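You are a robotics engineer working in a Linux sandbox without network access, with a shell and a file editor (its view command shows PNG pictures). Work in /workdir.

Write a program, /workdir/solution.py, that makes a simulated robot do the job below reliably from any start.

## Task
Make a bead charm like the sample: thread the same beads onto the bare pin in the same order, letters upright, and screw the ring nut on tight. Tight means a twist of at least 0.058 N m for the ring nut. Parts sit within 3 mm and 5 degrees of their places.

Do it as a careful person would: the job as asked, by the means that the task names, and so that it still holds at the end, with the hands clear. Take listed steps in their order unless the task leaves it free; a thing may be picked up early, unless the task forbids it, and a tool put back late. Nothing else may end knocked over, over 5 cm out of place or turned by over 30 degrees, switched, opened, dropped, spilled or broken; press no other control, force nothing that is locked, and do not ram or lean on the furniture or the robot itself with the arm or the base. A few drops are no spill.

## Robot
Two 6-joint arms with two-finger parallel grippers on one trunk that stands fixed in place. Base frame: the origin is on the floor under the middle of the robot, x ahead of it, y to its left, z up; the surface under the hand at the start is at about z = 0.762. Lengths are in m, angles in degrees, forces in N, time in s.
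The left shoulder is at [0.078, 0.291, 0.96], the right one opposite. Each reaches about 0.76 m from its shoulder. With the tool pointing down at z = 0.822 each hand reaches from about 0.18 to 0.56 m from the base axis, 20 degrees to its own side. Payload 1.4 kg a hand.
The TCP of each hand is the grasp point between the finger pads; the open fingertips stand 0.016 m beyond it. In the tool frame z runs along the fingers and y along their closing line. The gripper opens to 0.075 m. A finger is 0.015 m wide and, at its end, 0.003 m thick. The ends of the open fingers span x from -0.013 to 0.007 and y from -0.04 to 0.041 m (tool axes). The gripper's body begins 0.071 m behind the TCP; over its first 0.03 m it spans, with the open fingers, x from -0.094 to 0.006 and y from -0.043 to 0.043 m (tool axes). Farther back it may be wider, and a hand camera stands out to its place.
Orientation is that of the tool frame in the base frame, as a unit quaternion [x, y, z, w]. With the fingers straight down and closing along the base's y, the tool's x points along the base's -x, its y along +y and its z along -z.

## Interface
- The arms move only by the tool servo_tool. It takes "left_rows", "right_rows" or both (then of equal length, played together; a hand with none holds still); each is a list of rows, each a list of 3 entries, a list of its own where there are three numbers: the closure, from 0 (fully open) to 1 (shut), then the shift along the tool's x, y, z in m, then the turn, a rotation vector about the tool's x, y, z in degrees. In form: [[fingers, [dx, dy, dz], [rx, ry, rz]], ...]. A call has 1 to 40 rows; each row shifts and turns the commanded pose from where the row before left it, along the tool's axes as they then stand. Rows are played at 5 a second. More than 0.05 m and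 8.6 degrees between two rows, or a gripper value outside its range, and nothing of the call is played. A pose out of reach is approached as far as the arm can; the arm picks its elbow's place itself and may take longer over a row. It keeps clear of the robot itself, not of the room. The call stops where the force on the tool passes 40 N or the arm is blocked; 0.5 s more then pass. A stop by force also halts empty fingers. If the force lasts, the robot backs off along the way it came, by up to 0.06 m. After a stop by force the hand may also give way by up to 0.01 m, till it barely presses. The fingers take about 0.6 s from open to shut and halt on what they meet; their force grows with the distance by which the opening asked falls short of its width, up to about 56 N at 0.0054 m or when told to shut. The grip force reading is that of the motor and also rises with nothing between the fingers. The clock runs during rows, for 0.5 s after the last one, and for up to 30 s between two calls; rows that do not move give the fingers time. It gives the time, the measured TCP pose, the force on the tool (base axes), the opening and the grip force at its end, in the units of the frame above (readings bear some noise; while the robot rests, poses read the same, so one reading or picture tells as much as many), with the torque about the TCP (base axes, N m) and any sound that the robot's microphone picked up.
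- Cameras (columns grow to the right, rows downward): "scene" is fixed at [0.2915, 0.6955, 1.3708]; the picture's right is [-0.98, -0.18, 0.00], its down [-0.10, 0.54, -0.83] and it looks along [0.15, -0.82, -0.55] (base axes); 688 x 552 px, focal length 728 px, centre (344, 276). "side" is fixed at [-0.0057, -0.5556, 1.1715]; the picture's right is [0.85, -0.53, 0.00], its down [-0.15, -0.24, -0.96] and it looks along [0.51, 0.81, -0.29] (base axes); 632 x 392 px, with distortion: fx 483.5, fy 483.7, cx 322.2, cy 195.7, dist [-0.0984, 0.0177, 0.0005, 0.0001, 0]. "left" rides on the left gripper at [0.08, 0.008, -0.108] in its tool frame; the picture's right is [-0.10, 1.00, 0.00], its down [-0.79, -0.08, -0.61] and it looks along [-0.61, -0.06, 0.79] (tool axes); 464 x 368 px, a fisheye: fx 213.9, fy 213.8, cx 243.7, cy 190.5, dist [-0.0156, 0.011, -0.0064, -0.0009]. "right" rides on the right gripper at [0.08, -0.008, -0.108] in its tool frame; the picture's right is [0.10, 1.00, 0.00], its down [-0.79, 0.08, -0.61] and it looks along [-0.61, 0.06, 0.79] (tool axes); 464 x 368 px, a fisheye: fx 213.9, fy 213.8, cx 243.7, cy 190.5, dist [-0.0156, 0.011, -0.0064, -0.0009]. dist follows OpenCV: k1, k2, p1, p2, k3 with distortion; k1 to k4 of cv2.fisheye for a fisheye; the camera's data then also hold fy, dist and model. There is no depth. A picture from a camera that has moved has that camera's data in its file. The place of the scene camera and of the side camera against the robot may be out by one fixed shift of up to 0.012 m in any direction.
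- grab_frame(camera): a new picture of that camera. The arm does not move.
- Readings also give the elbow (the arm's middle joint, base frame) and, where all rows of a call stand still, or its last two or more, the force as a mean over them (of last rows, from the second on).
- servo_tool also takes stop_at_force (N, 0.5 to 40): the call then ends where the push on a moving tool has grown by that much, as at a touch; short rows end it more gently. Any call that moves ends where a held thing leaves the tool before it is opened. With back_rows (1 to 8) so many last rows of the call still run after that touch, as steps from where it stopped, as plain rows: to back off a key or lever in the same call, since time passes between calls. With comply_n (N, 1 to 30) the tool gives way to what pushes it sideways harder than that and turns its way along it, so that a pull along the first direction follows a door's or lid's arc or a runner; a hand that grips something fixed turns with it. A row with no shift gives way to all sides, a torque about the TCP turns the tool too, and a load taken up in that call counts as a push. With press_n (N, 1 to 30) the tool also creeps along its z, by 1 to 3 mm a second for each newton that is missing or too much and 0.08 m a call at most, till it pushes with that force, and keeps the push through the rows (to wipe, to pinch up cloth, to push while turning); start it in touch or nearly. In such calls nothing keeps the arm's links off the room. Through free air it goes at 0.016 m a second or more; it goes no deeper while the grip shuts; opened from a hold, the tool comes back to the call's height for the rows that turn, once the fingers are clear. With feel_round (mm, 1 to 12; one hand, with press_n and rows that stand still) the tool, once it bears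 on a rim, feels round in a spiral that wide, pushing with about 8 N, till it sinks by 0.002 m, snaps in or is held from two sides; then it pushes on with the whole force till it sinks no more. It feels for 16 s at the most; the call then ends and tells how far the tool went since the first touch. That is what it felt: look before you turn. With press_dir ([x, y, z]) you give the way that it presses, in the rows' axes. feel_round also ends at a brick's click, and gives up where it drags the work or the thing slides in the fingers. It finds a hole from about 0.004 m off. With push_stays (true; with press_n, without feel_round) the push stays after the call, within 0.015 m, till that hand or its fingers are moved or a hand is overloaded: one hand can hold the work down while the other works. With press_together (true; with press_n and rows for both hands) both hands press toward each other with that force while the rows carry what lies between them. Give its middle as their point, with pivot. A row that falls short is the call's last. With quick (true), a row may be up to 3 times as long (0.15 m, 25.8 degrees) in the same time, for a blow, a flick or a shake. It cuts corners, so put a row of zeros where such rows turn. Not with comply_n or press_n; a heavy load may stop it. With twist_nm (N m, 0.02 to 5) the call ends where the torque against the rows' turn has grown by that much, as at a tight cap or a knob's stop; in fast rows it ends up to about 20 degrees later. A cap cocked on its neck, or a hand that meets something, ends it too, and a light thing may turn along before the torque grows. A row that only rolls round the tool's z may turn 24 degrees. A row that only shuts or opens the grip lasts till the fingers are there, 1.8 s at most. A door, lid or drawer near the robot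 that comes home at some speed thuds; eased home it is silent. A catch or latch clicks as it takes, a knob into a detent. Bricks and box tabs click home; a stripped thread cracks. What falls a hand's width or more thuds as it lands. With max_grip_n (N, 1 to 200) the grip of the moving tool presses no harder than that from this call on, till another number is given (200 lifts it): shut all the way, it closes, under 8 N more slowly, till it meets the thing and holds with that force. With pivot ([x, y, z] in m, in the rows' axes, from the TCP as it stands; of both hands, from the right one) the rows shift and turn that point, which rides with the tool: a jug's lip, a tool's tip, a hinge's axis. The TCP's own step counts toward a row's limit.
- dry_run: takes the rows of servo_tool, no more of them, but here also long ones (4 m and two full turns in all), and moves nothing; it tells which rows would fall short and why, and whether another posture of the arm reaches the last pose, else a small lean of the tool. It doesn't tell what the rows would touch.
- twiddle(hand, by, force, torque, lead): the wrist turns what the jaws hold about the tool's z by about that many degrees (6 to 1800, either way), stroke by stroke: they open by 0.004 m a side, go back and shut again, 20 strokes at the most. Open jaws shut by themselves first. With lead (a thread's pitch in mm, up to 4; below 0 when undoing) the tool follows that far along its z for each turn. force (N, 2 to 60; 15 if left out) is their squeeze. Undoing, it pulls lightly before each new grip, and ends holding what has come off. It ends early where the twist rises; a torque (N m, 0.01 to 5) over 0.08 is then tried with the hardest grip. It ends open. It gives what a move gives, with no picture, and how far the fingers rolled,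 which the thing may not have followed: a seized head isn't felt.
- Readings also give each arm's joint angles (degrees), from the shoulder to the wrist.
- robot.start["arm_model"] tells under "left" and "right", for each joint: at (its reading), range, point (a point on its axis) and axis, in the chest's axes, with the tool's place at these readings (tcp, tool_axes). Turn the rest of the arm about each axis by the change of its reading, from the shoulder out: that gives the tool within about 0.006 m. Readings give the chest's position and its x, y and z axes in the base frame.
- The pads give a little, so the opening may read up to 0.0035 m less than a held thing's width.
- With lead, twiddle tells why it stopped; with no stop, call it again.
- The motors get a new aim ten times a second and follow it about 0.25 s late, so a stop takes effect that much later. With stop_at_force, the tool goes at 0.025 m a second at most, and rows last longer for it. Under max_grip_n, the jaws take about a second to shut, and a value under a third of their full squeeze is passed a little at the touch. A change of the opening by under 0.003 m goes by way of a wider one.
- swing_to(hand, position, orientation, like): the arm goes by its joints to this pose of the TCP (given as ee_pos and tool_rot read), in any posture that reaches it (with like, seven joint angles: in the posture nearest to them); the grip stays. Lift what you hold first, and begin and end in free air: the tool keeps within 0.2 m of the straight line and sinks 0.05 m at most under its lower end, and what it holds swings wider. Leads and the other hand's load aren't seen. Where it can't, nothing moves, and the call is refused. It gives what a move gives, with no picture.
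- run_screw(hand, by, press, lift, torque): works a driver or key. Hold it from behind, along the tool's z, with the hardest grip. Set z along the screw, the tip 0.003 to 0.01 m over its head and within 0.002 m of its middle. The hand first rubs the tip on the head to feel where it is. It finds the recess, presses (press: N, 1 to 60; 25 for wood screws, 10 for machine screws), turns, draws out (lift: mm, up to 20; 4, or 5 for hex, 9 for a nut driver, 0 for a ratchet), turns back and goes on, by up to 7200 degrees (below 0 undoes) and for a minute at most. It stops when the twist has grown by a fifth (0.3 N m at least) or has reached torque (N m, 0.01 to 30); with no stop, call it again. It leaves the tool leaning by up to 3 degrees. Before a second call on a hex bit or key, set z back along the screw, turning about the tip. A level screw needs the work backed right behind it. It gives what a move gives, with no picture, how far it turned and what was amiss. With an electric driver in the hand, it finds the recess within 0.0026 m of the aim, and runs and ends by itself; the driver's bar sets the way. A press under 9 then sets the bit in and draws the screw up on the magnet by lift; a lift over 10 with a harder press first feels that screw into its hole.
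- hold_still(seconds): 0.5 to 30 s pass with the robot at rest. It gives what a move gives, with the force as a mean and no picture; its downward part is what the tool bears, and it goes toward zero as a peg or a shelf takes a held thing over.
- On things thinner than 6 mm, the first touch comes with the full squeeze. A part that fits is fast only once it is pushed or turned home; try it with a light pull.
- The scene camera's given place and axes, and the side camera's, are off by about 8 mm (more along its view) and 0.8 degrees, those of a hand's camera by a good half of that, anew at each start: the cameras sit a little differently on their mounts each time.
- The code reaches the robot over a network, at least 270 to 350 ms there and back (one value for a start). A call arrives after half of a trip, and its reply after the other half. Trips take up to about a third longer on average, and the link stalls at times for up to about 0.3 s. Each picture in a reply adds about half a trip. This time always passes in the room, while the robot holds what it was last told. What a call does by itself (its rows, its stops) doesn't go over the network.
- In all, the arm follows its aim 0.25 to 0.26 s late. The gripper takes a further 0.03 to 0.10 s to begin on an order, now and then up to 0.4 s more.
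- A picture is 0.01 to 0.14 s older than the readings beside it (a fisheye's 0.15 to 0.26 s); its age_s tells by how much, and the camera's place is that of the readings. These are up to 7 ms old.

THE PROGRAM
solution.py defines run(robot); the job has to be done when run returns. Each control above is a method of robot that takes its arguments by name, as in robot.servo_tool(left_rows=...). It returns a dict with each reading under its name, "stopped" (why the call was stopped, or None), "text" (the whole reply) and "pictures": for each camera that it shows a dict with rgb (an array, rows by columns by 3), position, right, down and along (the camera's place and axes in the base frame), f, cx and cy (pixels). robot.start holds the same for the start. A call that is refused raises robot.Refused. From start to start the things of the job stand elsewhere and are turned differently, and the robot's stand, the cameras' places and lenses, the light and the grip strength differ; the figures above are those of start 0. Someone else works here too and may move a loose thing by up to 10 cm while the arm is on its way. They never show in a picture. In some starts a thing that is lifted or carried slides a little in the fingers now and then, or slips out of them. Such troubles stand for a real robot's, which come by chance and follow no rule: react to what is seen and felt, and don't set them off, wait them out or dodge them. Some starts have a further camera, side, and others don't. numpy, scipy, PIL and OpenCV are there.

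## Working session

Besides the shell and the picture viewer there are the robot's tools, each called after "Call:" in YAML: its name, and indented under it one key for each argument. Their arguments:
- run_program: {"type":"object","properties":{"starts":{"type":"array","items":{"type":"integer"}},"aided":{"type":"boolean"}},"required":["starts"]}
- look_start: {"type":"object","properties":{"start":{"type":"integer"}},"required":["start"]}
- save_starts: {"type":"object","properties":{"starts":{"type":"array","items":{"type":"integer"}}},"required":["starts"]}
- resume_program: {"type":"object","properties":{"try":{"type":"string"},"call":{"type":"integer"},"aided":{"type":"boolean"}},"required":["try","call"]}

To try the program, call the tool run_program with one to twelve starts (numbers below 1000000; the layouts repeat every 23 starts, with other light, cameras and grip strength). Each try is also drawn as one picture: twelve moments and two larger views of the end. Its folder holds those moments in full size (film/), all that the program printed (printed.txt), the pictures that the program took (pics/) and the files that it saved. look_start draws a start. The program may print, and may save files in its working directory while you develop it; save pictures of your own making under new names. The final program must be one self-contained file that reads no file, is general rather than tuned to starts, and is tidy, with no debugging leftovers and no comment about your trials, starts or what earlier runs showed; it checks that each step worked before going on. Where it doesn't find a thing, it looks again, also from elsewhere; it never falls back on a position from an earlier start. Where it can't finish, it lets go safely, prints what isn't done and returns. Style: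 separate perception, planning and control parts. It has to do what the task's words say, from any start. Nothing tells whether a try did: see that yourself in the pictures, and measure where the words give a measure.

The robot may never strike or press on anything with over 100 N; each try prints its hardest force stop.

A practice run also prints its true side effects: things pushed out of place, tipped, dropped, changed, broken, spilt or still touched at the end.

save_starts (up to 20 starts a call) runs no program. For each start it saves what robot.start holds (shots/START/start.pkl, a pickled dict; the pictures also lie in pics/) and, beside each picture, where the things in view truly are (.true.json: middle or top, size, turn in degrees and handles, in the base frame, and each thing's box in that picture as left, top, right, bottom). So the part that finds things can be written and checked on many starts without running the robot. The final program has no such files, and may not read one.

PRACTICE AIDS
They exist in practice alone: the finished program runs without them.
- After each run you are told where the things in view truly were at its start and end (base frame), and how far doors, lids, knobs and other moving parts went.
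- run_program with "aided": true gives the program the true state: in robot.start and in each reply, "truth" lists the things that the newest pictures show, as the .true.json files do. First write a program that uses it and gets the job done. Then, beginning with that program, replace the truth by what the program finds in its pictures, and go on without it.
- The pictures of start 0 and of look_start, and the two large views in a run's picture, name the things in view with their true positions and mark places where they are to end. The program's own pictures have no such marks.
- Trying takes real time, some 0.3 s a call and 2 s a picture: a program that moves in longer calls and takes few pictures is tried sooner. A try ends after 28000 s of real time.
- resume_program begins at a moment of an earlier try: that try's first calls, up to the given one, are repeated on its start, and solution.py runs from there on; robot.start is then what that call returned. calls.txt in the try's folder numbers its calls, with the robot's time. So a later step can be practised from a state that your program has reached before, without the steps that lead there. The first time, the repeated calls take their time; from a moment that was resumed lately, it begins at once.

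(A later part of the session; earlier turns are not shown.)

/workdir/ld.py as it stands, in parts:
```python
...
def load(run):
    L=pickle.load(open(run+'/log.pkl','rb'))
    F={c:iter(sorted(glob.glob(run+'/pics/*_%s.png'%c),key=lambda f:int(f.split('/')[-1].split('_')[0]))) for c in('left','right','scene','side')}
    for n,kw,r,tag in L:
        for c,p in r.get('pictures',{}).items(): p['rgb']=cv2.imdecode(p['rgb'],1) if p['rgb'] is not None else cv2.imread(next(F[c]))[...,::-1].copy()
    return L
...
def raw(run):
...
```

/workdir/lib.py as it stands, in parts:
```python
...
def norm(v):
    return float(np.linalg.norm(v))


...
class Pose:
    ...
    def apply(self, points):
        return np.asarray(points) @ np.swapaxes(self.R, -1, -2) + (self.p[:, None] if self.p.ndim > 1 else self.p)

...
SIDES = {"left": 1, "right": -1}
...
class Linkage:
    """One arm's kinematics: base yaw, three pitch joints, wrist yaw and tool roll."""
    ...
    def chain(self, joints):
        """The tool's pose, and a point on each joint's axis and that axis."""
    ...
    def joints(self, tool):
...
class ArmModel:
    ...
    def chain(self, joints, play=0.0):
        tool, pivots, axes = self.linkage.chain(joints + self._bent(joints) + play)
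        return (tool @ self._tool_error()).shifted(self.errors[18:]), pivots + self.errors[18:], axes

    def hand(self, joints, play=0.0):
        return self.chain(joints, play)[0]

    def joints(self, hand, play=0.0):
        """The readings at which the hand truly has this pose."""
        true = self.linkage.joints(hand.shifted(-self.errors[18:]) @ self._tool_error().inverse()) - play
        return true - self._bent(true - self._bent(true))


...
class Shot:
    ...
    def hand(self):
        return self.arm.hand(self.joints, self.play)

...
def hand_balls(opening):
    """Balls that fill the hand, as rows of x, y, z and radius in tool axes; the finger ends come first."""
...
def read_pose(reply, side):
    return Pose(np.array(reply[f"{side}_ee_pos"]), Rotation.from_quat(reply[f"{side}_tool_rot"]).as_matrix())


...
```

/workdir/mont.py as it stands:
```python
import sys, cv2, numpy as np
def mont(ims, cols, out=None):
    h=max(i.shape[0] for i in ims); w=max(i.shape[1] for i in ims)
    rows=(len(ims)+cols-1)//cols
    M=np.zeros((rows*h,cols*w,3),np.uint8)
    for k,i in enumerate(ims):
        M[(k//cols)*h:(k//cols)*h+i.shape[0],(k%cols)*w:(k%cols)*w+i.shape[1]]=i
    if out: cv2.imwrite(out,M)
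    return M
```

```bash
cd /workdir && cat src/10_known.py src/30_gauge.py; sed -n 1,40p src/12_arm.py; grep -n "^def \|^class \|    def " src/00_head.py; cat rp.py pv.py
```

```text
# ======================================================================================
# Known beforehand: the kit's parts
# ======================================================================================

TABLE_Z = 0.762
BOARD_Z = TABLE_Z + 6 * MM
COLLAR_Z = TABLE_Z + 25 * MM
PIN_FOOT_Z = TABLE_Z + 28 * MM
PIN_TIP_Z = TABLE_Z + 174 * MM
SAMPLE_FOOT_Z = TABLE_Z + 37 * MM
STACK_LENGTH = 137 * MM
CRUISE_Z = TABLE_Z + 270 * MM
PIN_RADIUS = 2.4 * MM
THREAD_RADIUS, THREAD_LENGTH, THREAD_PITCH = 2 * MM, 11 * MM, 0.8 * MM
NUT_SET_Z = PIN_TIP_Z + 13 * MM
RING_MIDDLE, RING_RADIUS, WIRE_RADIUS = 6.2 * MM * UP, 9.3 * MM, 2.1 * MM


def lathe(profile, count=20):
    """Points on a body of revolution, from pairs of radius and height in mm."""
    radii, heights = np.transpose(profile)
    return MM * (level(np.arange(count) * 360 / count) * radii[:, None, None] + heights[:, None, None] * UP).reshape(-1, 3)


def on_ends(radius, height, ends=(-1, 1)):
    """Round marks on a part's ends, each as an outward normal and a stack of convex polygons."""
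    return tuple((end * UP, lathe([(radius, end * height / 2)], 14)[None]) for end in ends)


def on_cube(polygons, ends=()):
    """Flat polygons, in mm from the middle of a face, as marks on the four sides of a letter bead."""
    turns = [turn(UP, azimuth) for azimuth in (0, 90, 180, 270)] + [turn(EY, -90 * end) for end in ends]
    return tuple((R @ EX, MM * np.insert(np.array(polygons, float), 0, 9, axis=-1) @ R.T) for R in turns)


@dataclass(frozen=True, eq=False)
class Shape:
    """A part's form about its middle, with z along its hole: convex pieces, a wire's middle line and flat faces."""
    name: str
    height: float
    width: float
    pieces: tuple
    wire: np.ndarray = None
    faces: tuple = ()
    centroid: np.ndarray = field(default_factory=lambda: np.zeros(3))

    @classmethod
    def turned(cls, name, *profile, faces=()):
        """A bead with equal ends, from the upper half of its profile."""
        points = lathe(np.vstack([profile, np.multiply(profile, (1, -1))]))
        return cls(name, 2 * profile[0][1] * MM, 2 * profile[-1][0] * MM, (points,), faces=faces)

    @cached_property
    def points(self):
        if self.wire is None:
            return np.vstack(self.pieces)
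        return np.vstack([*self.pieces, (self.wire[:, None] + WIRE_RADIUS * np.r_[np.eye(3), -np.eye(3)]).reshape(-1, 3)])

    @cached_property
    def radius(self):
        return np.linalg.norm(self.points, axis=1).max()

    @property
    def foot(self):
        return -self.height / 2 * UP

    @property
    def handle(self):
        """Where the fingers hold it."""
        return RING_MIDDLE if self.wire is not None else np.zeros(3)

    @property
    def is_round(self):
        """Whether it is the same all round and either way up."""
        return self.name in ("disc", "round", "barrel")

    def depth(self, R):
        """How far the part reaches below its middle when it is turned like this."""
        return -(self.points @ R[2]).min()


DISC = Shape.turned("disc", (7.3, 6), (9.3, 5.2), (11.6, 3.7), (12.6, 1.8), (13, 0))
ROUND = Shape.turned("round", (5.1, 9.5), (7.7, 7.6), (9.6, 5.2), (10.6, 2.7), (11, 0))
BARREL = Shape.turned("barrel", (7, 11), (8, 8.8), (8.9, 6), (9.35, 3), (9.5, 0), faces=on_ends(7, 22))
CUBE = Shape("letter", 18 * MM, 18 * MM,
             (MM * np.vstack([(7.3 + 1.7 * unit(np.indices((2, 2, 2)).T.reshape(-1, 3))) * corner
                              for corner in product((-1, 1), repeat=3)]),),
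             faces=on_cube([[(-8.3, -8.3), (8.3, -8.3), (8.3, 8.3), (-8.3, 8.3)]], ends=(-1, 1)))
NUT = Shape("nut", 35 * MM, 23 * MM, (lathe([(8, -17.5), (8, -7)]), lathe([(8, -7), (3.1, -2)])),
            RING_MIDDLE + RING_RADIUS * turn(EY, np.arange(0, 360, 9)) @ EX, centroid=-4.5 * MM * UP)

# log(R/G), log(B/G) and log brightness, each against that of the table top
COLOURS = {
    "black": (-0.22, 0.31, -0.85), "white": (-0.23, 0.27, 0.45), "teal": (-0.92, 0.25, -0.50),
    "green": (-0.76, -0.28, -0.30), "yellow": (-0.11, -0.66, 0.10), "orange": (0.28, -0.34, -0.15),
    "pink": (0.18, 0.48, 0.15), "purple": (0.13, 0.88, -0.20), "red": (0.69, 0.40, -0.35),
    "blue": (-0.65, 0.90, -0.50), "gold": (0.06, -0.55, -0.20),
}
WOOD, BOARD, PAPER = (0.0, 0.0, 0.0), (-0.27, 0.35, 0.0), (-0.14, 0.39, 0.48)
HUES = {name: ("warm" if name in ("yellow", "orange", "gold") else name) for name in COLOURS}

# The two ends of each stroke of a letter, in mm from the middle of a face
LETTERS = {
    "A": [(-2.8, -6, -0.7, 6.4), (2.8, -6, 0.7, 6.4), (-0.8, -2.7, 0.8, -2.7)],
    "E": [(-1.7, -6, -1.7, 6.4), (-0.6, 5.3, 2.7, 5.3), (-0.4, 0.2, 2.5, 0.2), (-0.4, -5, 2.7, -5)],
    "K": [(-2.1, -6, -2.1, 6.6), (-0.2, 0.5, 2.2, 6.6), (0.3, 1, 2.6, -5.8)],
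    "M": [(-4.1, -6.2, -4, 6.4), (4.2, -6.2, 4, 6.4), (-2.4, 6.4, -0.1, -6), (2.4, 6.4, 0.2, -6)],
    "T": [(-3, 5.5, 3, 5.5), (0, 4.4, 0, -5.8)],
}


@dataclass(frozen=True, eq=False)
class Kind:
    colour: str
    shape: Shape
    letter: str = ""

    def __str__(self):
        return "ring nut" if self.shape is NUT else f"{self.colour} {self.shape.name} bead"

    @cached_property
    def dark_marks(self):
        """The holes and the letters."""
        holes = on_ends(3, self.shape.height / MM, (-1,) if self.shape is NUT else (-1, 1))
        if not self.letter:
            return holes
        lines = np.reshape(LETTERS[self.letter], (-1, 2, 2))
        aside = 1.25 * unit(lines[:, 1] - lines[:, 0])[:, None, ::-1] * (1, -1)
        return holes + on_cube(np.concatenate([lines + aside, lines[:, ::-1] - aside], axis=1))


BEADS = [
    Kind("black", DISC), Kind("white", DISC), Kind("yellow", DISC), Kind("teal", BARREL), Kind("blue", BARREL),
    Kind("purple", ROUND), Kind("red", ROUND), Kind("pink", CUBE, "M"), Kind("orange", CUBE, "A"),
    Kind("yellow", CUBE, "K"), Kind("green", CUBE, "E"), Kind("white", CUBE, "T"),
]
RING_NUT = Kind("gold", NUT)


def kinds_of(hue):
    return [kind for kind in [*BEADS, RING_NUT] if HUES[kind.colour] == hue]


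# ======================================================================================
# Perception: the arms' true poses and the landmarks' places, from all pictures together
# ======================================================================================

class ArmModel:
    """How a hand's true pose follows from its joint readings.

    The errors are: joint offsets, joint flex under gravity, a turn and a shift of the tool, and a shift of the base.
    """
    SPREAD = np.r_[[2.5] * 6, 0.01, 0.3, 0.4, 0.8, 0.8, 0.8, [0.7] * 3, [1.5 * MM] * 3, MM, MM, 3 * MM]
    PLAY = np.array([0.10, 0.10, 0.12, 0.20, 0.20, 0.25])

    def __init__(self, linkage, mount, slots):
        self.linkage, self.mount, self.slots = linkage, mount, slots
        self.errors = np.zeros(len(self.SPREAD))

    def _bent(self, joints):
        return self.errors[:6] + self.errors[6:12] * self.linkage.gravity_torques(joints)

    def _tool_error(self):
        return Pose(self.errors[15:18], from_rotvec(self.errors[12:15]))

    def chain(self, joints, play=0.0):
        tool, pivots, axes = self.linkage.chain(joints + self._bent(joints) + play)
        return (tool @ self._tool_error()).shifted(self.errors[18:]), pivots + self.errors[18:], axes

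    def hand(self, joints, play=0.0):
        return self.chain(joints, play)[0]

    def joints(self, hand, play=0.0):
        """The readings at which the hand truly has this pose."""
        true = self.linkage.joints(hand.shifted(-self.errors[18:]) @ self._tool_error().inverse()) - play
        return true - self._bent(true - self._bent(true))


@dataclass(eq=False)
class Landmark:
    slots: np.ndarray
    place: np.ndarray
    expected: np.ndarray
    spread: np.ndarray


@dataclass(eq=False)
class Shot:
    """A picture with the readings at which it was taken and what has been recognised in it."""
    arm: ArmModel
    view: View
    joints: np.ndarray
    play: np.ndarray
    sightings: dict = field(default_factory=dict)
    fitted: set = field(default_factory=set)
    key: object = field(default_factory=object)

    @cached_property
    def blobs(self):
        return find_blobs(self.view)

    @property
    def hand(self):
        return self.arm.hand(self.joints, self.play)

    def refresh(self):
        self.view.pose = self.hand @ self.arm.mount
        self.view.hide_hand(self.arm.mount)

    def sight(self, landmark, point, across, along=np.inf):
        """Note that the landmark shows at this point in the camera's axes, give or take so much."""
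        weights = shortest_turn(UP, point).T / np.array([across, across, along])[:, None]
        self.sightings[landmark] = point, weights


class Gauge:
    """Least-squares adjustment of the arms' errors and the landmarks' places."""

    def __init__(self):
        self.size, self.arms, self.landmarks, self.equations = 0, [], [], {}

    def _slots(self, count):
        self.size += count
        return np.arange(self.size - count, self.size)

    def add_arm(self, linkage, mount):
        self.arms.append(ArmModel(linkage, mount, self._slots(len(ArmModel.SPREAD))))
        return self.arms[-1]

    def add_landmark(self, place, spread):
        self.landmarks.append(Landmark(self._slots(3), np.array(place), np.array(place), np.array(spread)))
        return self.landmarks[-1]

    def adjust(self, shots, tolerances=(6, 3, 2)):
        """Work the given shots in anew, doubting sightings that are off by more than so many spreads."""
        for tolerance in tolerances:
            plays = [(shot, self._linearise(shot, tolerance)) for shot in shots]
            values = self._solve()
            for shot, play in plays:
                shot.play = play(values)
        for shot in shots:
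            shot.refresh()

    def _solve(self):
        matrix, vector = np.zeros((self.size, self.size)), np.zeros(self.size)
        for arm in self.arms:
            matrix[arm.slots, arm.slots] = arm.SPREAD ** -2
        for mark in self.landmarks:
            weights = 1 / (mark.spread ** 2 + (mark.place - mark.expected) ** 2 / 2)
            matrix[mark.slots, mark.slots], vector[mark.slots] = weights, weights * mark.expected
        for slots, block, part in self.equations.values():
            matrix[np.ix_(slots, slots)] += block
            vector[slots] += part
        values = np.linalg.solve(matrix, vector)
        for arm in self.arms:
            arm.errors = values[arm.slots]
        for mark in self.landmarks:
            mark.place = values[mark.slots]
        return values

    def _linearise(self, shot, tolerance):
        """Store the shot's normal equations with its joint play eliminated; gives a function for that play."""
        arm, marks = shot.arm, list(shot.sightings)
        if not marks:
            self.equations.pop(shot.key, None)
            return lambda values: shot.play
        hand, pivots, axes = arm.chain(shot.joints, shot.play)
        camera = hand @ arm.mount
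        places = np.array([mark.place for mark in marks])
        points, weights = (np.array(column) for column in zip(*shot.sightings.values()))
        misfit = np.einsum("nij,nj->ni", weights, camera.inverse().apply(places) - points)
        trust = (1 + np.sum(misfit ** 2, axis=1) / tolerance ** 2) ** -0.5
        by_place = weights @ camera.R.T * trust[:, None, None]
        axes, pivots = np.vstack([axes, hand.R.T]), np.vstack([pivots, np.tile(hand.p, (3, 1))])
        by_turn = -np.einsum("nij,nkj->nik", by_place, np.cross(np.radians(axes), places[:, None] - pivots))
        by_play = by_turn[..., :6].reshape(-1, 6)
        slopes = np.hstack([by_play, by_play * arm.linkage.gravity_torques(shot.joints), by_turn[..., 6:].reshape(-1, 3),
                            -(by_place @ hand.R).reshape(-1, 3), -by_place.reshape(-1, 3), block_diag(*by_place)])
        wanted = slopes @ np.r_[arm.errors, places.ravel()] + by_play @ shot.play - (misfit * trust[:, None]).ravel()
        firmness = np.linalg.inv(np.eye(len(wanted)) + (by_play * arm.PLAY ** 2) @ by_play.T)
        slots = np.concatenate([arm.slots] + [mark.slots for mark in marks])
        self.equations[shot.key] = slots, slopes.T @ firmness @ slopes, slopes.T @ firmness @ wanted
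        return lambda values: arm.PLAY ** 2 * (by_play.T @ firmness @ (wanted - slopes @ values[slots]))


# ======================================================================================
# Known beforehand: the robot's arms and hands
# ======================================================================================

SIDES = {"left": 1, "right": -1}
STAND_FRONT, STAND_TOP = 0.175, 0.845
FULL_OPENING = 75 * MM
FINGER_FRONT = 6 * MM
FINGER_Z = MM * np.array([16, 8, 0, -8, -16, -24, -32, -42, -55])
FINGER_BACK = MM * np.array([-3.1, -12.9, -21.1, -27.6, -34.3, -41, -62, -94, -94])
FINGER_THICKNESS = MM * np.array([2.85, 4.2, 5.7, 6.95, 9.7, 13.2, 16.4, 20.6, 25])
FINGER_CORNER = np.array([FINGER_FRONT, 0, FINGER_Z[0]])


def finger_sections(opening, z):
    """The corners (inner front, outer front, inner back) of both fingers at the depths z, in tool axes."""
    back, thickness = (np.interp(-z, -FINGER_Z, row) for row in (FINGER_BACK, FINGER_THICKNESS))
    front, inner = np.full_like(z, FINGER_FRONT), np.full_like(z, opening / 2)
    recess = 0.0475 * (10.5 * MM - z)
    corners = np.array([[front, inner, z], [front, inner + thickness, z], [back, inner + recess, z]]).transpose(0, 2, 1)
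    return np.array([corners, corners * (1, -1, 1)])


class Linkage:
    """One arm's kinematics: base yaw, three pitch joints, wrist yaw and tool roll."""
    AXES = np.array([UP, EY, EY, EY, EX, UP])
    LINKS = np.array([[0.02, 0, 0], [0, 0, 0.264], [-0.06, 0, 0.245], [0, 0, 0.074], [0, 0, 0], [0.044, 0, 0.1662]])
    LIMITS = np.array([[-140, 140], [-88, 118], [2, 175], [-88, 88], [-88, 88], [-118, 118]])
    MASSES = np.array([0, 1.4, 1.0, 0.45, 0.35, 0.6])

    def __init__(self, base):
        self.base = base

    def chain(self, joints):
        """The tool's pose, and a point on each joint's axis and that axis."""
        joints = np.asarray(joints, float)
        pose, pivots, axes = Pose(np.broadcast_to(self.base, joints.shape[:-1] + (3,))), [], []
        for index, (axis, link) in enumerate(zip(self.AXES, self.LINKS)):
            R = pose.R @ turn(axis, joints[..., index])
            pivots.append(pose.p)
26:def unit(v):
30:def norm(v):
34:def from_rotvec(v):
38:def to_rotvec(R):
42:def turn(axis, degrees):
46:def angle_between(a, b):
50:def shortest_turn(a, b):
56:def heading(v):
60:def level(azimuth):
64:def wrap(angle, period=360.0):
68:def tool_frame(azimuth, lean, roll=0):
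73:def azimuth_of(pose):
78:class Pose:
83:    def __matmul__(self, other):
86:    def __getitem__(self, index):
89:    def inverse(self):
93:    def apply(self, points):
96:    def shifted(self, by):
99:    def turned(self, R, about):
102:    def toward(self, other, share):
107:    def axis(self):
"""replay a logged run through the present code"""
import os,sys,pickle,numpy as np,cv2
from ld import load
class End(BaseException): pass
class Replay:
    class Refused(Exception): pass
    def __init__(s,run,pics=10**9):
        s.L=load(run); s.start=s.L[0][2]; s.i=0; s.pics=pics
    def _next(s,name):
        if s.i+1>=len(s.L): raise End()
        if s.L[s.i+1][0]!=name:
            if name=='servo_tool': return next(r for n,_,r,_ in s.L[s.i::-1] if n!='grab_frame')
            while s.i+1<len(s.L) and s.L[s.i+1][0]!=name: s.i+=1
            print('out of step',s.i); return s._next(name)
        s.i+=1; return s.L[s.i][2]
    def servo_tool(s,**k): return s._next('servo_tool')
    def hold_still(s,**k): return s._next('hold_still')
    def grab_frame(s,**k):
        if s.pics<=0: raise End()
        s.pics-=1; return s._next('grab_frame')
def replay(run,pics=10**9,hook=None,own=False):
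    R=Replay('/workdir/runs/'+run,pics); sys.path.insert(0,'/workdir'); os.makedirs('/tmp/rp',exist_ok=True); os.chdir('/tmp/rp')
    if own: sys.path.insert(0,'/workdir/runs/'+run)
    import solution as S
    S.Tap.save=lambda s:None; init=S.Job.__init__
    def new(j,r): init(j,r); S.JOB=j
    S.Job.__init__=new
    if hook: hook(S)
    try: S.run(R)
    except End: pass
    os.chdir('/workdir'); return S
"""pv.py RUN tagfilter first count [crop] : montage of logged pictures"""
import sys; from ld import *; from mont import mont
run='runs/'+sys.argv[1]; st,P=raw(run); sel=[(i,p,tag) for i,(c,p,r,tag,T) in enumerate(P) if sys.argv[2] in tag]
a=int(sys.argv[3]); sel=sel[a:][:int(sys.argv[4])]; ims=[]
for i,p,tag in sel:
    im=p['rgb'][::-1,::-1,::-1].copy()
    if len(sys.argv)>5: im=cv2.resize(im[120:250,155:285],None,fx=2,fy=2,interpolation=cv2.INTER_CUBIC)
    cv2.putText(im,'%d %s'%(i,tag[-22:]),(2,12),0,.4,(0,255,0)); ims.append(im)
mont(ims,6 if len(sys.argv)>5 else 3,'v/a.png')
```

```bash
cd /workdir && cat ld.py | head -30; grep -n -A22 "^== green" runs/022_start8/notes.txt | cut -c1-150; python - <<'E'
from ld import *
for run in ('022_start13','022_start22','022_start8'):
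    st,P=raw('runs/'+run); tags=[t for c,p,r,t,T in P]
    print(run,len(P),[i for i,t in enumerate(tags) if t.endswith('bring_to_pin/hover')])
E
```

```text
import glob,pickle,cv2,numpy as np
def load(run):
    L=pickle.load(open(run+'/log.pkl','rb'))
    F={c:iter(sorted(glob.glob(run+'/pics/*_%s.png'%c),key=lambda f:int(f.split('/')[-1].split('_')[0]))) for c in('left','right','scene','side')}
    for n,kw,r,tag in L:
        for c,p in r.get('pictures',{}).items(): p['rgb']=cv2.imdecode(p['rgb'],1) if p['rgb'] is not None else cv2.imread(next(F[c]))[...,::-1].copy()
    return L
import glob
from lib import *
np.set_printoptions(precision=2,suppress=True,linewidth=170)
RUNS=sorted(glob.glob('runs/005_*')+glob.glob('runs/006_*'),key=lambda r:int(r.split('start')[1]))
def raw(run):
    "start reply, [(side, picture, last reply, tag, truth)]"
    L=load(run); last=L[0][2]; out=[]; T={t['name']:t for t in last.get('truth',[])}
    for n,kw,r,tag in L[1:]:
        if 'left_ee_pos' in r: last=r
        for t in r.get('truth',[]) or []: T[t['name']]=t
        for c,p in r.get('pictures',{}).items(): out.append((c,p,last,tag,dict(T)))
    return L[0][2],out
107:== green letter bead t 415.40 cpu 112
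108- plan L az -3 lean 35 eff 35 cost 0.0 at 628.0,195.3,769.1 err -8.0,-10.7,-1.9 y-3 t0 / y-5 t0 B 0.92
109- plan L az -9 lean 35 eff 35 cost 0.5 at 627.0,193.9,770.9 err -9.0,-12.1,-0.1 y81 t0 / y-5 t0 B 0.93
110-  follow True err -8.8,-11.3,-0.1 y83 t0 B 0.95
111-  follow True err -8.8,-11.3,-0.2 y83 t0 B 0.90
112-  held -0.2,-0.0,-0.2 turn 0 t1 / y-7 t1 B 0.89 cost 118.0,119.0,118.0,176.0,142.0,176.0,209.0,215.0 ang 1 op 17.70
113-  hover 5 20 True clar 1.05 err -4.5,0.4,2.7 y6 t0
114-  hover -65 20 True clar 1.12 err -5.0,-0.0,3.4 y-63 t1
115-  hover -30 20 True clar 0.97 err -4.7,-0.0,2.4 y-29 t0
116-  hover -30 13 True clar 0.95 err -4.9,0.0,3.1 y-29 t1
117-  aim 0.2
118-   depth -2.13 true 0.00 off 5.3,0.8 pin y-90 t0
119-  hover -30 13 True clar 0.88 err -4.7,-0.0,2.2 y-29 t1
120-  aim 1.4
121-   depth -1.69 true 0.00 off 8.6,-0.8 pin y-90 t1
122-  hover -30 13 True clar 0.91 err -4.5,1.3,3.7 y-29 t1
123-  aim 1.8
124-   depth -2.98 true 0.00 off 5.0,-0.6 pin y-90 t0
125-  hover -30 13 True clar 0.94 err -5.9,0.3,0.6 y-29 t0
126-  aim 3.0
127-   depth 3.65 true 3.00 off 11.2,0.6 pin y-90 t0
128-   depth 8.58 true 8.00 off 11.2,0.6 pin y-90 t0
129-   depth 8.72 true 8.00 off 11.2,0.6 pin y-90 t0
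022_start13 247 [17, 18, 19, 30, 41, 52, 53, 54, 97, 115, 126, 137, 176, 187]
022_start22 506 [17, 18, 19, 60, 61, 62, 101, 102, 103, 142, 143, 144, 157, 158, 159, 198, 199, 200, 218, 230, 256, 277, 294, 309, 329, 368]
022_start8 326 [18, 19, 20, 68, 69, 70, 81, 93, 94, 95, 140, 183, 198, 209, 230, 265, 279, 302]
```

```bash
cd /workdir && cat > pv2.py <<'E'
"""pv2.py run:i,j,k run:... [crop]: chosen pictures"""
import sys; from ld import *; from mont import mont
ims=[]; crop='crop' in sys.argv
for a in sys.argv[1:]:
    if ':' not in a: continue
    run,idx=a.split(':'); st,P=raw('runs/'+run)
    for i in map(int,idx.split(',')):
        c,p,r,tag,T=P[i]; im=p['rgb'][::-1,::-1,::-1].copy()
        if crop: im=cv2.resize(im[120:250,155:285],None,fx=2,fy=2,interpolation=cv2.INTER_CUBIC)
        cv2.putText(im,'%s %d %s'%(run[-2:],i,tag[-16:]),(2,12),0,.4,(0,255,0)); ims.append(im)
mont(ims,5 if crop else 3,'v/a.png')
E
python pv2.py 022_start13:187,188,189 022_start22:329,330,368
```

```text
(no output)
```

View /workdir/v/a.png

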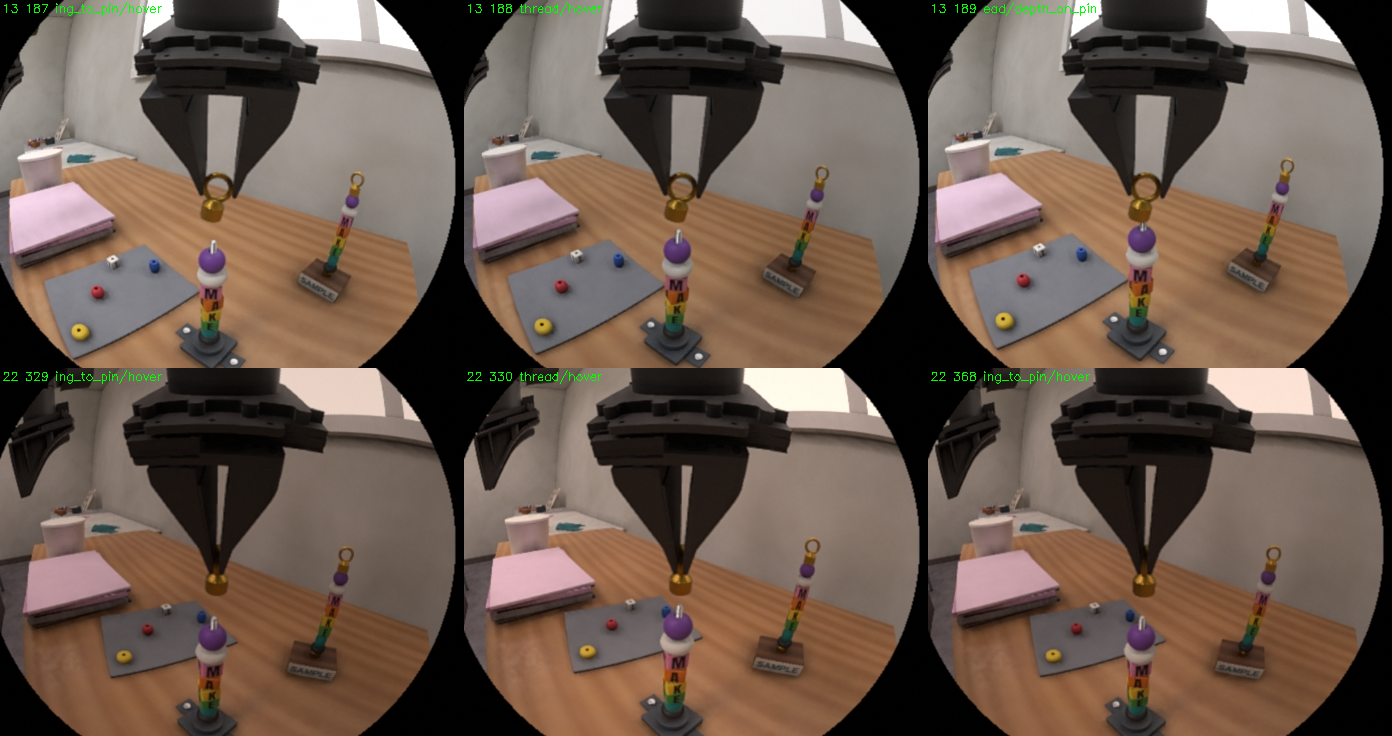

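```bash
cd /workdir && python - <<'E'
import pickle,glob,re,numpy as np
from lib import *
np.set_printoptions(precision=0,suppress=True,linewidth=170)
for run in sorted(glob.glob('runs/022_*')):
    L=pickle.load(open(run+'/log.pkl','rb')); n=0
    for i,(name,kw,r,tag) in enumerate(L):
        if name!='servo_tool': continue
        t=r['text']; m=[l for l in t.split('\n') if re.search('short|clear of|reach|limit|blocked|held|left the',l)]
        if m and n<5:
            n+=1; s='left' if 'left_rows' in kw else 'right'
            print(run[9:],i,tag[-25:],s,np.array(r[s+'_ee_pos'])*1e3,np.array(r[s+'_joint angles']),'|',m[0][:170])
E
cat runs/022_*/notes.txt | awk '/^==/{k=$2$3} /^  aim/{f=1} /^   depth/{if(f){split($6,a,","); r=sqrt(a[1]^2+a[2]^2); b=int(r*2); if(b>8)b=8; g=(k=="ringnut")?"nut":"bead"; n[g,b]++; if($4>1.5)h[g,b]++}; f=0} END{for(b=0;b<=8;b++)print b/2, h["bead",b]"/"n["bead",b], h["nut",b]"/"n["nut",b]}'
```

```text
start1 927 pick/approach/look_at right [391. 216. 881.] [ 59.  67.   0.  28.  53. 106.  40.] | right hand out of reach, approached as far as the arm can: row 2 (row 2: the arm would meet the other arm; short by 0.025 m and 0.0 degrees)
start1 928 recover right [391. 216. 882.] [ 59.  67.   0.  28.  53. 106.  40.] | right hand out of reach, approached as far as the arm can: row 1 (row 1: the arm would meet the other arm; short by 0.004 m and 0.0 degrees)
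start1 929 pick/approach/look_at right [392. 218. 893.] [ 59.  67.   0.  25.  54. 106.  40.] | right hand out of reach, approached as far as the arm can: row 1 (row 1: the arm would meet the other arm; short by 0.024 m and 4.0 degrees)
start1 930 recover right [392. 218. 893.] [ 59.  67.   0.  25.  54. 106.  40.] | right hand out of reach, approached as far as the arm can: row 1 (row 1: the arm would meet the other arm; short by 0.004 m and 0.0 degrees)
start1 1304 pick/approach right [409. 236. 934.] [ 59.  59.   0.  38.  37. 104.  17.] | right hand out of reach, approached as far as the arm can: row 20 (row 20: the arm would meet the other arm; short by 0.018 m and 5.0 degrees)
start13 765 tighten right [449. -44. 982.] [ 26.  17.   0.  93.  33.  60. -45.] | stopped in row 12 (right hand): the held thing left the tool; the commanded pose is now the measured one
start13 840 tighten right [449. -46. 980.] [ 26.  14.   0.  99.  25.  63. -36.] | stopped in row 13 (right hand): the held thing left the tool; the commanded pose is now the measured one
start13 891 tighten right [437. -21. 963.] [ 47.  43.   0.  53.  81. 134.  90.] | right hand out of reach, approached as far as the arm can: row 1 (row 1: the arm can't take that pose from this posture; short by 0.0 m and 4.0 degrees)
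start13 941  right [ 502.  -46. 1023.] [ 21.  41.   0.  45.  76.  48. -87.] | right hand out of reach, approached as far as the arm can: row 3 (row 3: joint 4 at its end (1 is at the shoulder); short by 0.023 m and 7.0 degrees)
start15 28 pick/approach right [293. 255. 934.] [ 62.  54.   0.  45.  42.  64. -30.] | right hand out of reach, approached as far as the arm can: row 19 (row 19: the arm would meet the other arm; short by 0.039 m and 5.0 degrees)
start15 712 tighten left [461. 111. 993.] [ 36.  40.   0.  51.  88. 134.  84.] | left hand out of reach, approached as far as the arm can: row 4 (row 4: joint 4 at its end (1 is at the shoulder); short by 0.008 m and 0.0 degrees)
start19 311 pick right [468. -42. 795.] [ 42.  71.   0.  40.  70. 115. -22.] | stopped in row 2 (right hand): the held thing left the tool; the commanded pose is now the measured one
start19 976 recover/set_down right [455. -95. 954.] [ 27.   2.   0. 138. -31.  88.  -3.] | stopped in row 12 (right hand): the arm was blocked; the commanded pose is now the measured one
start19 1163 set_down right [ 376. -130.  799.] [13. 43.  0. 96. 50. 69. 55.] | right hand out of reach, approached as far as the arm can: row 1 (row 1: the arm can't take that pose from this posture; short by 0.0 m and 4.0 degrees)
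start21 112 pick/approach left [622. 272. 841.] [  6.  49.   0.  71.  26. 105.  24.] | stopped in row 4 (left hand): the arm was blocked; the commanded pose is now the measured one
start21 928 pick right [408. -58. 784.] [ 43.  37.   0. 105.  24. 124.  69.] | stopped in row 1 (right hand): the held thing left the tool; the commanded pose is now the measured one
start22 1433 recover/set_down right [487. -30. 940.] [ 32.  16.   0. 115. -12.  91.   6.] | stopped in row 13 (right hand): the arm was blocked; the commanded pose is now the measured one
start22 1477 set_down left [471. -22. 873.] [ 47.  45.   0.  72.  38. 128.  35.] | stopped in row 4 (left hand): the held thing left the tool; the commanded pose is now the measured one
start22 1653 set_down left [326. 151. 788.] [ 31.  20.   0. 127.  21.  86. -30.] | stopped in row 6 (left hand): the held thing left the tool; the commanded pose is now the measured one
start22 1722 bring_to_pin left [349. 179. 867.] [20. 41.  0. 81. 78. 92. 34.] | stopped in row 4 (left hand): the held thing left the tool; the commanded pose is now the measured one
start22 1725 recover left [347. 179. 910.] [20. 39.  0. 76. 87. 93. 33.] | left hand out of reach, approached as far as the arm can: row 1 (row 1: joint 4 at its end (1 is at the shoulder); short by 0.013 m and 0.0 degrees)
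start4 28 pick/approach right [251. 256. 931.] [ 69.  46.   0.  59.  36.  74. -36.] | right hand out of reach, approached as far as the arm can: row 23 (row 23: the arm would meet the other arm; short by 0.011 m and 3.0 degrees)
start4 30 pick/approach right [252. 260. 913.] [ 70.  47.   0.  62.  30.  77. -27.] | right hand out of reach, approached as far as the arm can: row 3 (row 3: the arm would meet the other arm; short by 0.024 m and 5.0 degrees)
start4 32 pick/approach right [251. 261. 928.] [ 69.  47.   0.  59.  34.  76. -28.] | right hand out of reach, approached as far as the arm can: row 1 (row 1: the arm would meet the other arm; short by 0.007 m and 1.0 degrees)
start4 489 tighten left [ 410.   50. 1001.] [ 48.  35.   0.  58.  88. 137.  96.] | left hand out of reach, approached as far as the arm can: row 4 (row 4: joint 4 at its end (1 is at the shoulder); short by 0.009 m and 0.0 degrees)
start8 62 thread/hover left [502.   4. 952.] [ 36.  35.   0. 131. -87.  98.   5.] | left hand out of reach, approached as far as the arm can: row 8 (row 8: joint 4 at its end (1 is at the shoulder); short by 0.007 m and 6.0 degrees)
start8 70 thread/hover left [500.   4. 944.] [ 36.  36.   0. 132. -88.  98.   5.] | left hand out of reach, approached as far as the arm can: row 1 (row 1: joint 4 at its end (1 is at the shoulder); short by 0.006 m and 3.0 degrees)
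start8 81 thread/hover left [504.   5. 942.] [ 36.  38.   0. 131. -90.  98.   5.] | left hand out of reach, approached as far as the arm can: row 1 (row 1: joint 4 at its end (1 is at the shoulder); short by 0.008 m and 3.0 degrees)
start8 90 thread/hover left [501.   6. 944.] [ 36.  37.   0. 131. -89.  98.   5.] | left hand out of reach, approached as far as the arm can: row 1 (row 1: joint 4 at its end (1 is at the shoulder); short by 0.003 m and 2.0 degrees)
start8 104 thread/hover left [503.   4. 928.] [ 36.  39.   0. 131. -88.  98.   5.] | left hand out of reach, approached as far as the arm can: row 1 (row 1: joint 4 at its end (1 is at the shoulder); short by 0.006 m and 3.0 degrees)
start9 619 recover/set_down left [460. -17. 935.] [ 33.  21.   0. 104.   3.  69. -22.] | stopped in row 13 (left hand): the arm was blocked; the commanded pose is now the measured one
start9 693 pick left [406.  60. 779.] [ 25.  32.   0. 123.  -9.  54. -40.] | stopped in row 1 (left hand): the held thing left the tool; the commanded pose is now the measured one
start9 783 set_down left [424. 120. 982.] [ 22.   3.   0. 108.  30.  75. -20.] | stopped in row 8 (left hand): the held thing left the tool; the commanded pose is now the measured one
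start9 833 pick right [465.  23. 792.] [ 29.  57.   0.  69.  50.  73. 117.] | right hand out of reach, approached as far as the arm can: row 3 (row 3: joint 6 at its end (1 is at the shoulder); short by 0.017 m and 2.0 degrees)
start9 843 bring_to_pin right [467.   3. 877.] [ 27.  50.   0.  61.  67.  74. 116.] | stopped in row 4 (right hand): the held thing left the tool; the commanded pose is now the measured one
0 15/17 1/5
0.5 / /
1 80/107 4/14
1.5 5/9 /2
2 2/23 2/12
2.5 /11 /5
3 /21 /2
3.5 /17 /4
4 7/153 3/59
```

```bash
cd /workdir && grep -E "^  (ring|twist)|range" runs/022_start13/notes.txt | cut -c1-120 | awk '{printf "%s |", $0; if(NR%3==0)print ""}' | cut -c1-260; echo; for s in 4 8 15; do grep -E "^  (ring|twist)|range" runs/022_start$s/notes.txt | awk '/range/{print} /twist/{n++} /ring/{if($NF<m||!m)m=$NF; l=$0} END{print n, "minB", m, l}'; done; grep -n -A12 "^== ring" runs/022_start9/notes.txt | cut -c1-140 | tail -3;  grep -E "^   depth" runs/022_start9/notes.txt | sed -n '/./p' | tail -32 | head -14
```

```text
== orange letter bead t 291.70 cpu 119 | range -48.0,112.0 |  twist by 45 end -15 op 19.80 19.80 F 25.70  |
 range -48.0,112.0 |  ring az 112 ring 74 / 78 z 949.21 949.00 B 0.79 |  ring az 74 ring 78 / 78 z 949.24 949.00 B 0.90 |
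  twist by 121 end -48 op 3.60 3.60 F 12.90  |  ring az 112 ring 130 / 135 z 949.48 949.00 B 0.87 |  twist by 160 end -48 op 3.70 3.80 F 12.50  |
  ring az 112 ring 130 / 135 z 949.23 948.00 B 0.77 |  twist by 161 end 74 op 14.00 3.50 F 35.10 d): the held thing left the tool; the comm |  ring az 112 ring 169 / 76 z 948.85 948.00 B 0.77 |
  twist by 40 end 72 op 14.60 14.20 F 8.20  |  ring az 112 ring 107 / 53 z 949.39 948.00 B 0.28 |  twist by 40 end 72 op 3.90 3.90 F 12.20  |
  ring az 112 ring 139 / 75 z 949.42 948.00 B 0.70 |  twist by 40 end 72 op 3.60 3.50 F 12.30  |  ring az 112 ring 152 / 75 z 949.88 948.00 B 0.26 |
  twist by 40 end 72 op 3.50 3.50 F 12.90  |  ring az 112 ring 132 / 75 z 949.81 948.00 B 0.37 |  twist by 40 end 71 op 3.80 3.80 F 12.90  |
  ring az 112 ring 132 / 74 z 949.76 948.00 B 0.47 |  twist by 40 end 71 op 3.70 3.70 F 12.70  |  ring az 112 ring 88 / 75 z 949.86 948.00 B 0.70 |
  ring az 88 ring 73 / 75 z 949.58 948.00 B 0.85 |  twist by 40 end 48 op 4.00 4.00 F 13.30  |  ring az 112 ring 46 / 51 z 949.10 948.00 B 0.83 |
  ring az 46 ring 47 / 51 z 949.04 948.00 B 0.89 |  twist by 40 end 6 op 3.50 3.50 F 12.60  |  ring az 112 ring 4 / 9 z 948.83 948.00 B 0.83 |
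  twist by 160 end 66 op 19.90 3.50 F 14.00 d): the held thing left the tool; the comm |  ring az 112 ring 172 / 67 z 948.71 948.00 B 0.73 |  twist by 40 end 72 op 4.40 3.80 F 11.30  |
  ring az 112 ring 71 / 75 z 948.44 948.00 B 0.86 |  ring az 71 ring 72 / 75 z 948.30 948.00 B 0.90 |  twist by 40 end 31 op 3.60 3.60 F 13.10  |
  ring az 112 ring 37 / 34 z 948.47 948.00 B 0.74 |  ring az 37 ring 49 / 34 z 948.68 948.00 B 0.79 |  twist by 40 end -4 op 3.60 3.60 F 12.40  |
  ring az 112 ring 175 / 179 z 948.50 948.00 B 0.81 |  twist by 160 end -49 op 3.60 3.60 F 12.90  |  ring az 112 ring 109 / 135 z 948.15 947.00 B 0.81 |
  twist by 161 end -48 op 14.20 13.30 F 9.10  |  ring az 112 ring 170 / 155 z 946.88 947.00 B 0.26 |  twist by 40 end 73 op 4.10 4.10 F 13.00  |
  ring az 112 ring 150 / 76 z 947.82 947.00 B 0.36 |  twist by 40 end 72 op 3.70 3.70 F 12.70  |  ring az 112 ring 146 / 75 z 948.34 947.00 B 0.70 |
  twist by 40 end 72 op 3.70 3.70 F 12.10  |  ring az 112 ring 150 / 75 z 948.37 947.00 B 0.64 |  twist by 40 end 72 op 3.80 3.80 F 13.10  |

== orange letter bead t 333.20 cpu 116
 range -116.0,44.0
 range -116.0,44.0
15 minB 0.87   ring az 44 ring 60 / 63 z 944.90 944.00 B 0.88
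== orange letter bead t 961.30 cpu 180
 range -30.0,96.0
 range -30.0,96.0
17 minB 0.79   ring az 96 ring 150 / 154 z 944.23 944.00 B 0.85
== orange letter bead t 527.50 cpu 155
 range -103.0,47.0
 range -103.0,47.0
18 minB 0.84   ring az 47 ring 35 / 38 z 944.32 944.00 B 0.89
192-  hover -30 13 True clar 0.93 err 1.5,1.0,2.7 y148 t1
193-  aim 1.5
194-   depth -1.77 true 0.50 off -2.2,-0.1 pin y-90 t0
   depth -1.53 true 0.00 off 6.0,-2.3 pin y-90 t0
   depth -0.73 true 0.00 off 3.6,-0.2 pin y-90 t0
   depth 3.80 true 9.00 off 1.4,-0.4 pin y-90 t0
   depth 8.98 true 14.00 off 0.9,0.5 pin y-90 t0
   depth 9.18 true 14.00 off 0.9,0.5 pin y-90 t0
   depth 5.16 true 6.00 off 0.3,1.4 pin y-90 t0
   depth 5.70 true 7.00 off 0.9,0.5 pin y-90 t0
   depth 6.10 true 7.00 off 2.6,1.5 pin y-90 t1
   depth -0.36 true 0.00 off 4.8,1.7 pin y-90 t1
   depth 4.27 true 4.00 off -0.5,0.9 pin y-90 t0
   depth 6.58 true 7.00 off 0.4,1.4 pin y-90 t0
   depth 7.24 true 7.00 off 1.7,1.0 pin y-90 t1
   depth -2.16 true -0.50 off 1.9,-1.2 pin y-90 t0
   depth 5.88 true 7.50 off 1.4,-0.4 pin y-90 t0
```

```bash
cd /workdir && python - <<'E'
from ld import *
st,P=raw('runs/022_start13'); print([i for i,(c,p,r,t,T) in enumerate(P) if 'face_ring' in t])
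E
python pv2.py 022_start13:221,222,223,225,226,227,228,229,245,246 crop
```

```text
[220, 221, 222, 223, 224, 225, 226, 227, 228, 229, 230, 231, 232, 233, 234, 235, 236, 237, 238, 239, 240, 241, 242, 243, 244, 245, 246]
```

View /workdir/v/a.png

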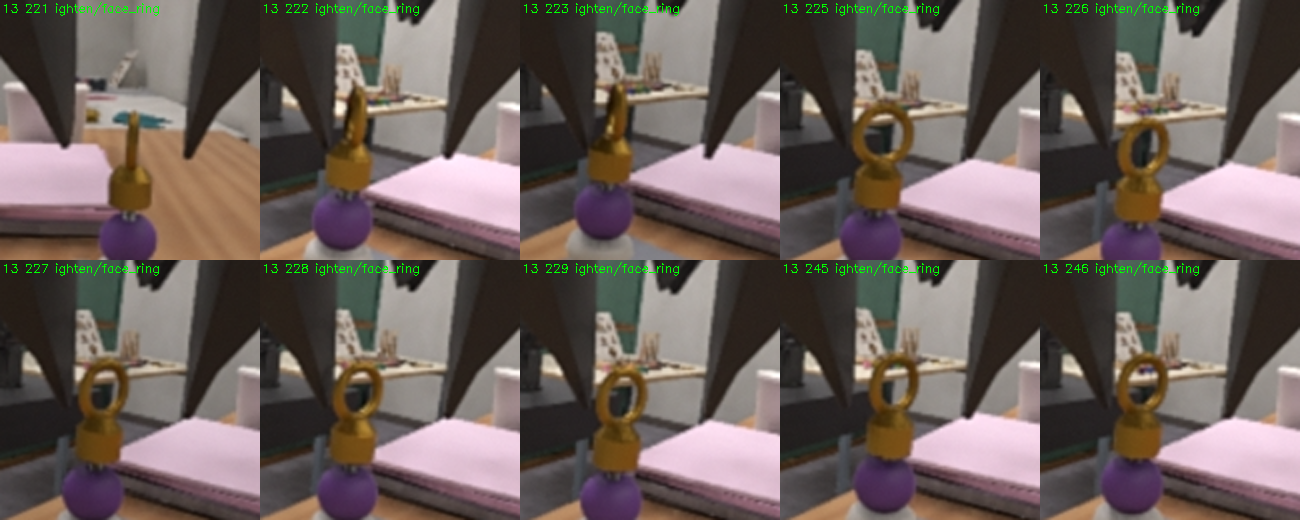

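```bash
cd /workdir && sed -n 40,75p src/12_arm.py; sed -n 64,77p src/00_head.py; cat mk.sh; ls dev; python - <<'E'
import pickle,glob,re,numpy as np
from lib import *
np.set_printoptions(precision=0,suppress=True,linewidth=170)
def balls(lk,r,s):
    q=lk.joints(read_pose(r,s)); hand,piv,_=lk.chain(q); b=hand_balls(r[s+'_opening'])
    links=[piv[4],piv[3]]+[piv[3]+t*(piv[2]-piv[3]) for t in (.2,.4,.6,.8,1)]
    return np.vstack([hand.apply(b[:,:3]),links]),np.r_[b[:,3],[.042]*7]
for run,i in (('1',927),('1',1304),('15',28),('4',28),('4',30),('4',32)):
    L=pickle.load(open('runs/022_start%s/log.pkl'%run,'rb')); r=L[i][2]; c=np.array(L[0][2]['chest position'])
    (a,ra),(b,rb)=[balls(Linkage(c+(0.06,.3*SIDES[s],0)),r,s) for s in SIDES]
    d=np.linalg.norm(a[:,None]-b,axis=-1)-ra[:,None]-rb; k=np.unravel_index(d.argmin(),d.shape)
    print(run,i,d.min()*1e3,k,len(a),a[k[0]]*1e3,b[k[1]]*1e3,np.array(r['left_ee_pos'])*1e3)
E
```

```text
            pivots.append(pose.p)
            axes.append(R @ axis)
            pose = Pose(pose.p + R @ link, R)
        return pose, np.stack(pivots, -2), np.stack(axes, -2)

    def tool(self, joints):
        return self.chain(joints)[0]

    def joints(self, tool):
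        wrist = tool.p - tool.R @ self.LINKS[5] - self.base
        yaw = np.degrees(np.arctan2(wrist[..., 1], wrist[..., 0]))
        R = turn(UP, -yaw) @ tool.R
        pitch = np.arctan2(R[..., 0, 2], R[..., 2, 2]) % (2 * np.pi)
        out = np.hypot(wrist[..., 0], wrist[..., 1]) - self.LINKS[0, 0] - self.LINKS[3, 2] * np.sin(pitch)
        up = wrist[..., 2] - self.LINKS[3, 2] * np.cos(pitch)
        upper, fore = norm(self.LINKS[1]), norm(self.LINKS[2])
        bend = np.arccos(np.clip((out ** 2 + up ** 2 - upper ** 2 - fore ** 2) / (2 * upper * fore), -1, 1))
        shoulder = np.arctan2(out, up) - np.arctan2(fore * np.sin(bend), upper + fore * np.cos(bend))
        elbow = bend - np.arctan2(self.LINKS[2, 0], self.LINKS[2, 2])
        rest = [shoulder, elbow, pitch - shoulder - elbow, -np.arcsin(np.clip(R[..., 1, 2], -1, 1)),
                np.arctan2(R[..., 1, 0], R[..., 1, 1])]
        return np.stack([yaw, *np.degrees(rest)], -1)

    def leeway(self, joints):
        """Degrees left to the nearest joint limit or to the stretched elbow."""
        to_limits = np.minimum(joints - self.LIMITS[:, 0], self.LIMITS[:, 1] - joints).min(-1)
        return np.minimum(to_limits, (joints[..., 2] - 24) / 2)

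    def gravity_torques(self, joints):
        tool, pivots, axes = self.chain(joints)
        middles = (pivots + np.concatenate([pivots[..., 1:, :], (tool.p - 0.04 * tool.axis)[..., None, :]], -2)) / 2
        beyond = np.triu(np.ones((6, 6))) * self.MASSES
        moments = beyond @ middles - beyond.sum(1)[:, None] * pivots
        return np.sum(np.cross(moments, -9.81 * UP) * axes, -1)


def wrap(angle, period=360.0):
    return (angle + period / 2) % period - period / 2


def tool_frame(azimuth, lean, roll=0):
    """Tool axes with the fingers leaning from straight down toward the azimuth, and a closing line that rises by `roll`."""
    return turn(UP, azimuth) @ turn(EX, roll) @ turn(EY, -np.asarray(lean)) @ np.diag([-1.0, 1.0, -1.0])


def azimuth_of(pose):
    return np.degrees(np.arctan2(-pose.R[..., 0, 1], pose.R[..., 1, 1]))


@dataclass
cd /workdir; cat src/*.py > lib.py; F=""; for n in "$@"; do F="$F dev/$n.py"; done; cat lib.py dev/log.py $F > solution.py
aid.py
aid2.py
e10.py
e3.py
e4.py
e5.py
e6.py
e7.py
e8.py
e9.py
log.py
m13.py
trace.py
1 927 53.84963771792277 (np.int64(61), np.int64(91)) 104 [ 352.  270. 1095.] [ 375.  179. 1074.] [ 286.  321. 1032.]
1 1304 37.962949075291405 (np.int64(71), np.int64(91)) 104 [ 346.  267. 1106.] [ 360.  186. 1118.] [ 286.  320. 1031.]
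15 28 0.11731509333354553 (np.int64(42), np.int64(73)) 104 [ 293.  277. 1055.] [ 290.  262. 1047.] [ 279.  320. 1033.]
4 28 -0.8959694102069152 (np.int64(48), np.int64(72)) 104 [ 272.  280. 1059.] [ 257.  275. 1049.] [ 278.  325. 1032.]
4 30 -0.8112552576981791 (np.int64(24), np.int64(72)) 104 [ 277.  285. 1032.] [ 266.  276. 1030.] [ 280.  326. 1033.]
4 32 -6.8323481225317115 (np.int64(40), np.int64(72)) 104 [ 275.  283. 1048.] [ 267.  277. 1045.] [ 280.  326. 1033.]
```

```bash
cd /workdir && python - <<'E'
import cv2,glob
from mont import mont
ims=[cv2.resize(cv2.imread(f),(500,400)) for f in ['shots/%d/pics/000_scene.png'%k for k in (0,7,13)] if glob.glob(f)]
print(len(ims), glob.glob('shots/13/*'), glob.glob('shots/13/pics/*')[:4])
ims+=[cv2.resize(cv2.imread(f),(500,400)) for f in sorted(glob.glob('shots/*/pics/*side.png'))[:3]]
mont(ims,3,'v/a.png')
E
```

```text
3 ['shots/13/start.pkl', 'shots/13/pics'] ['shots/13/pics/000_scene.png', 'shots/13/pics/000_left.json', 'shots/13/pics/000_left.png', 'shots/13/pics/000_side.true.json']
```

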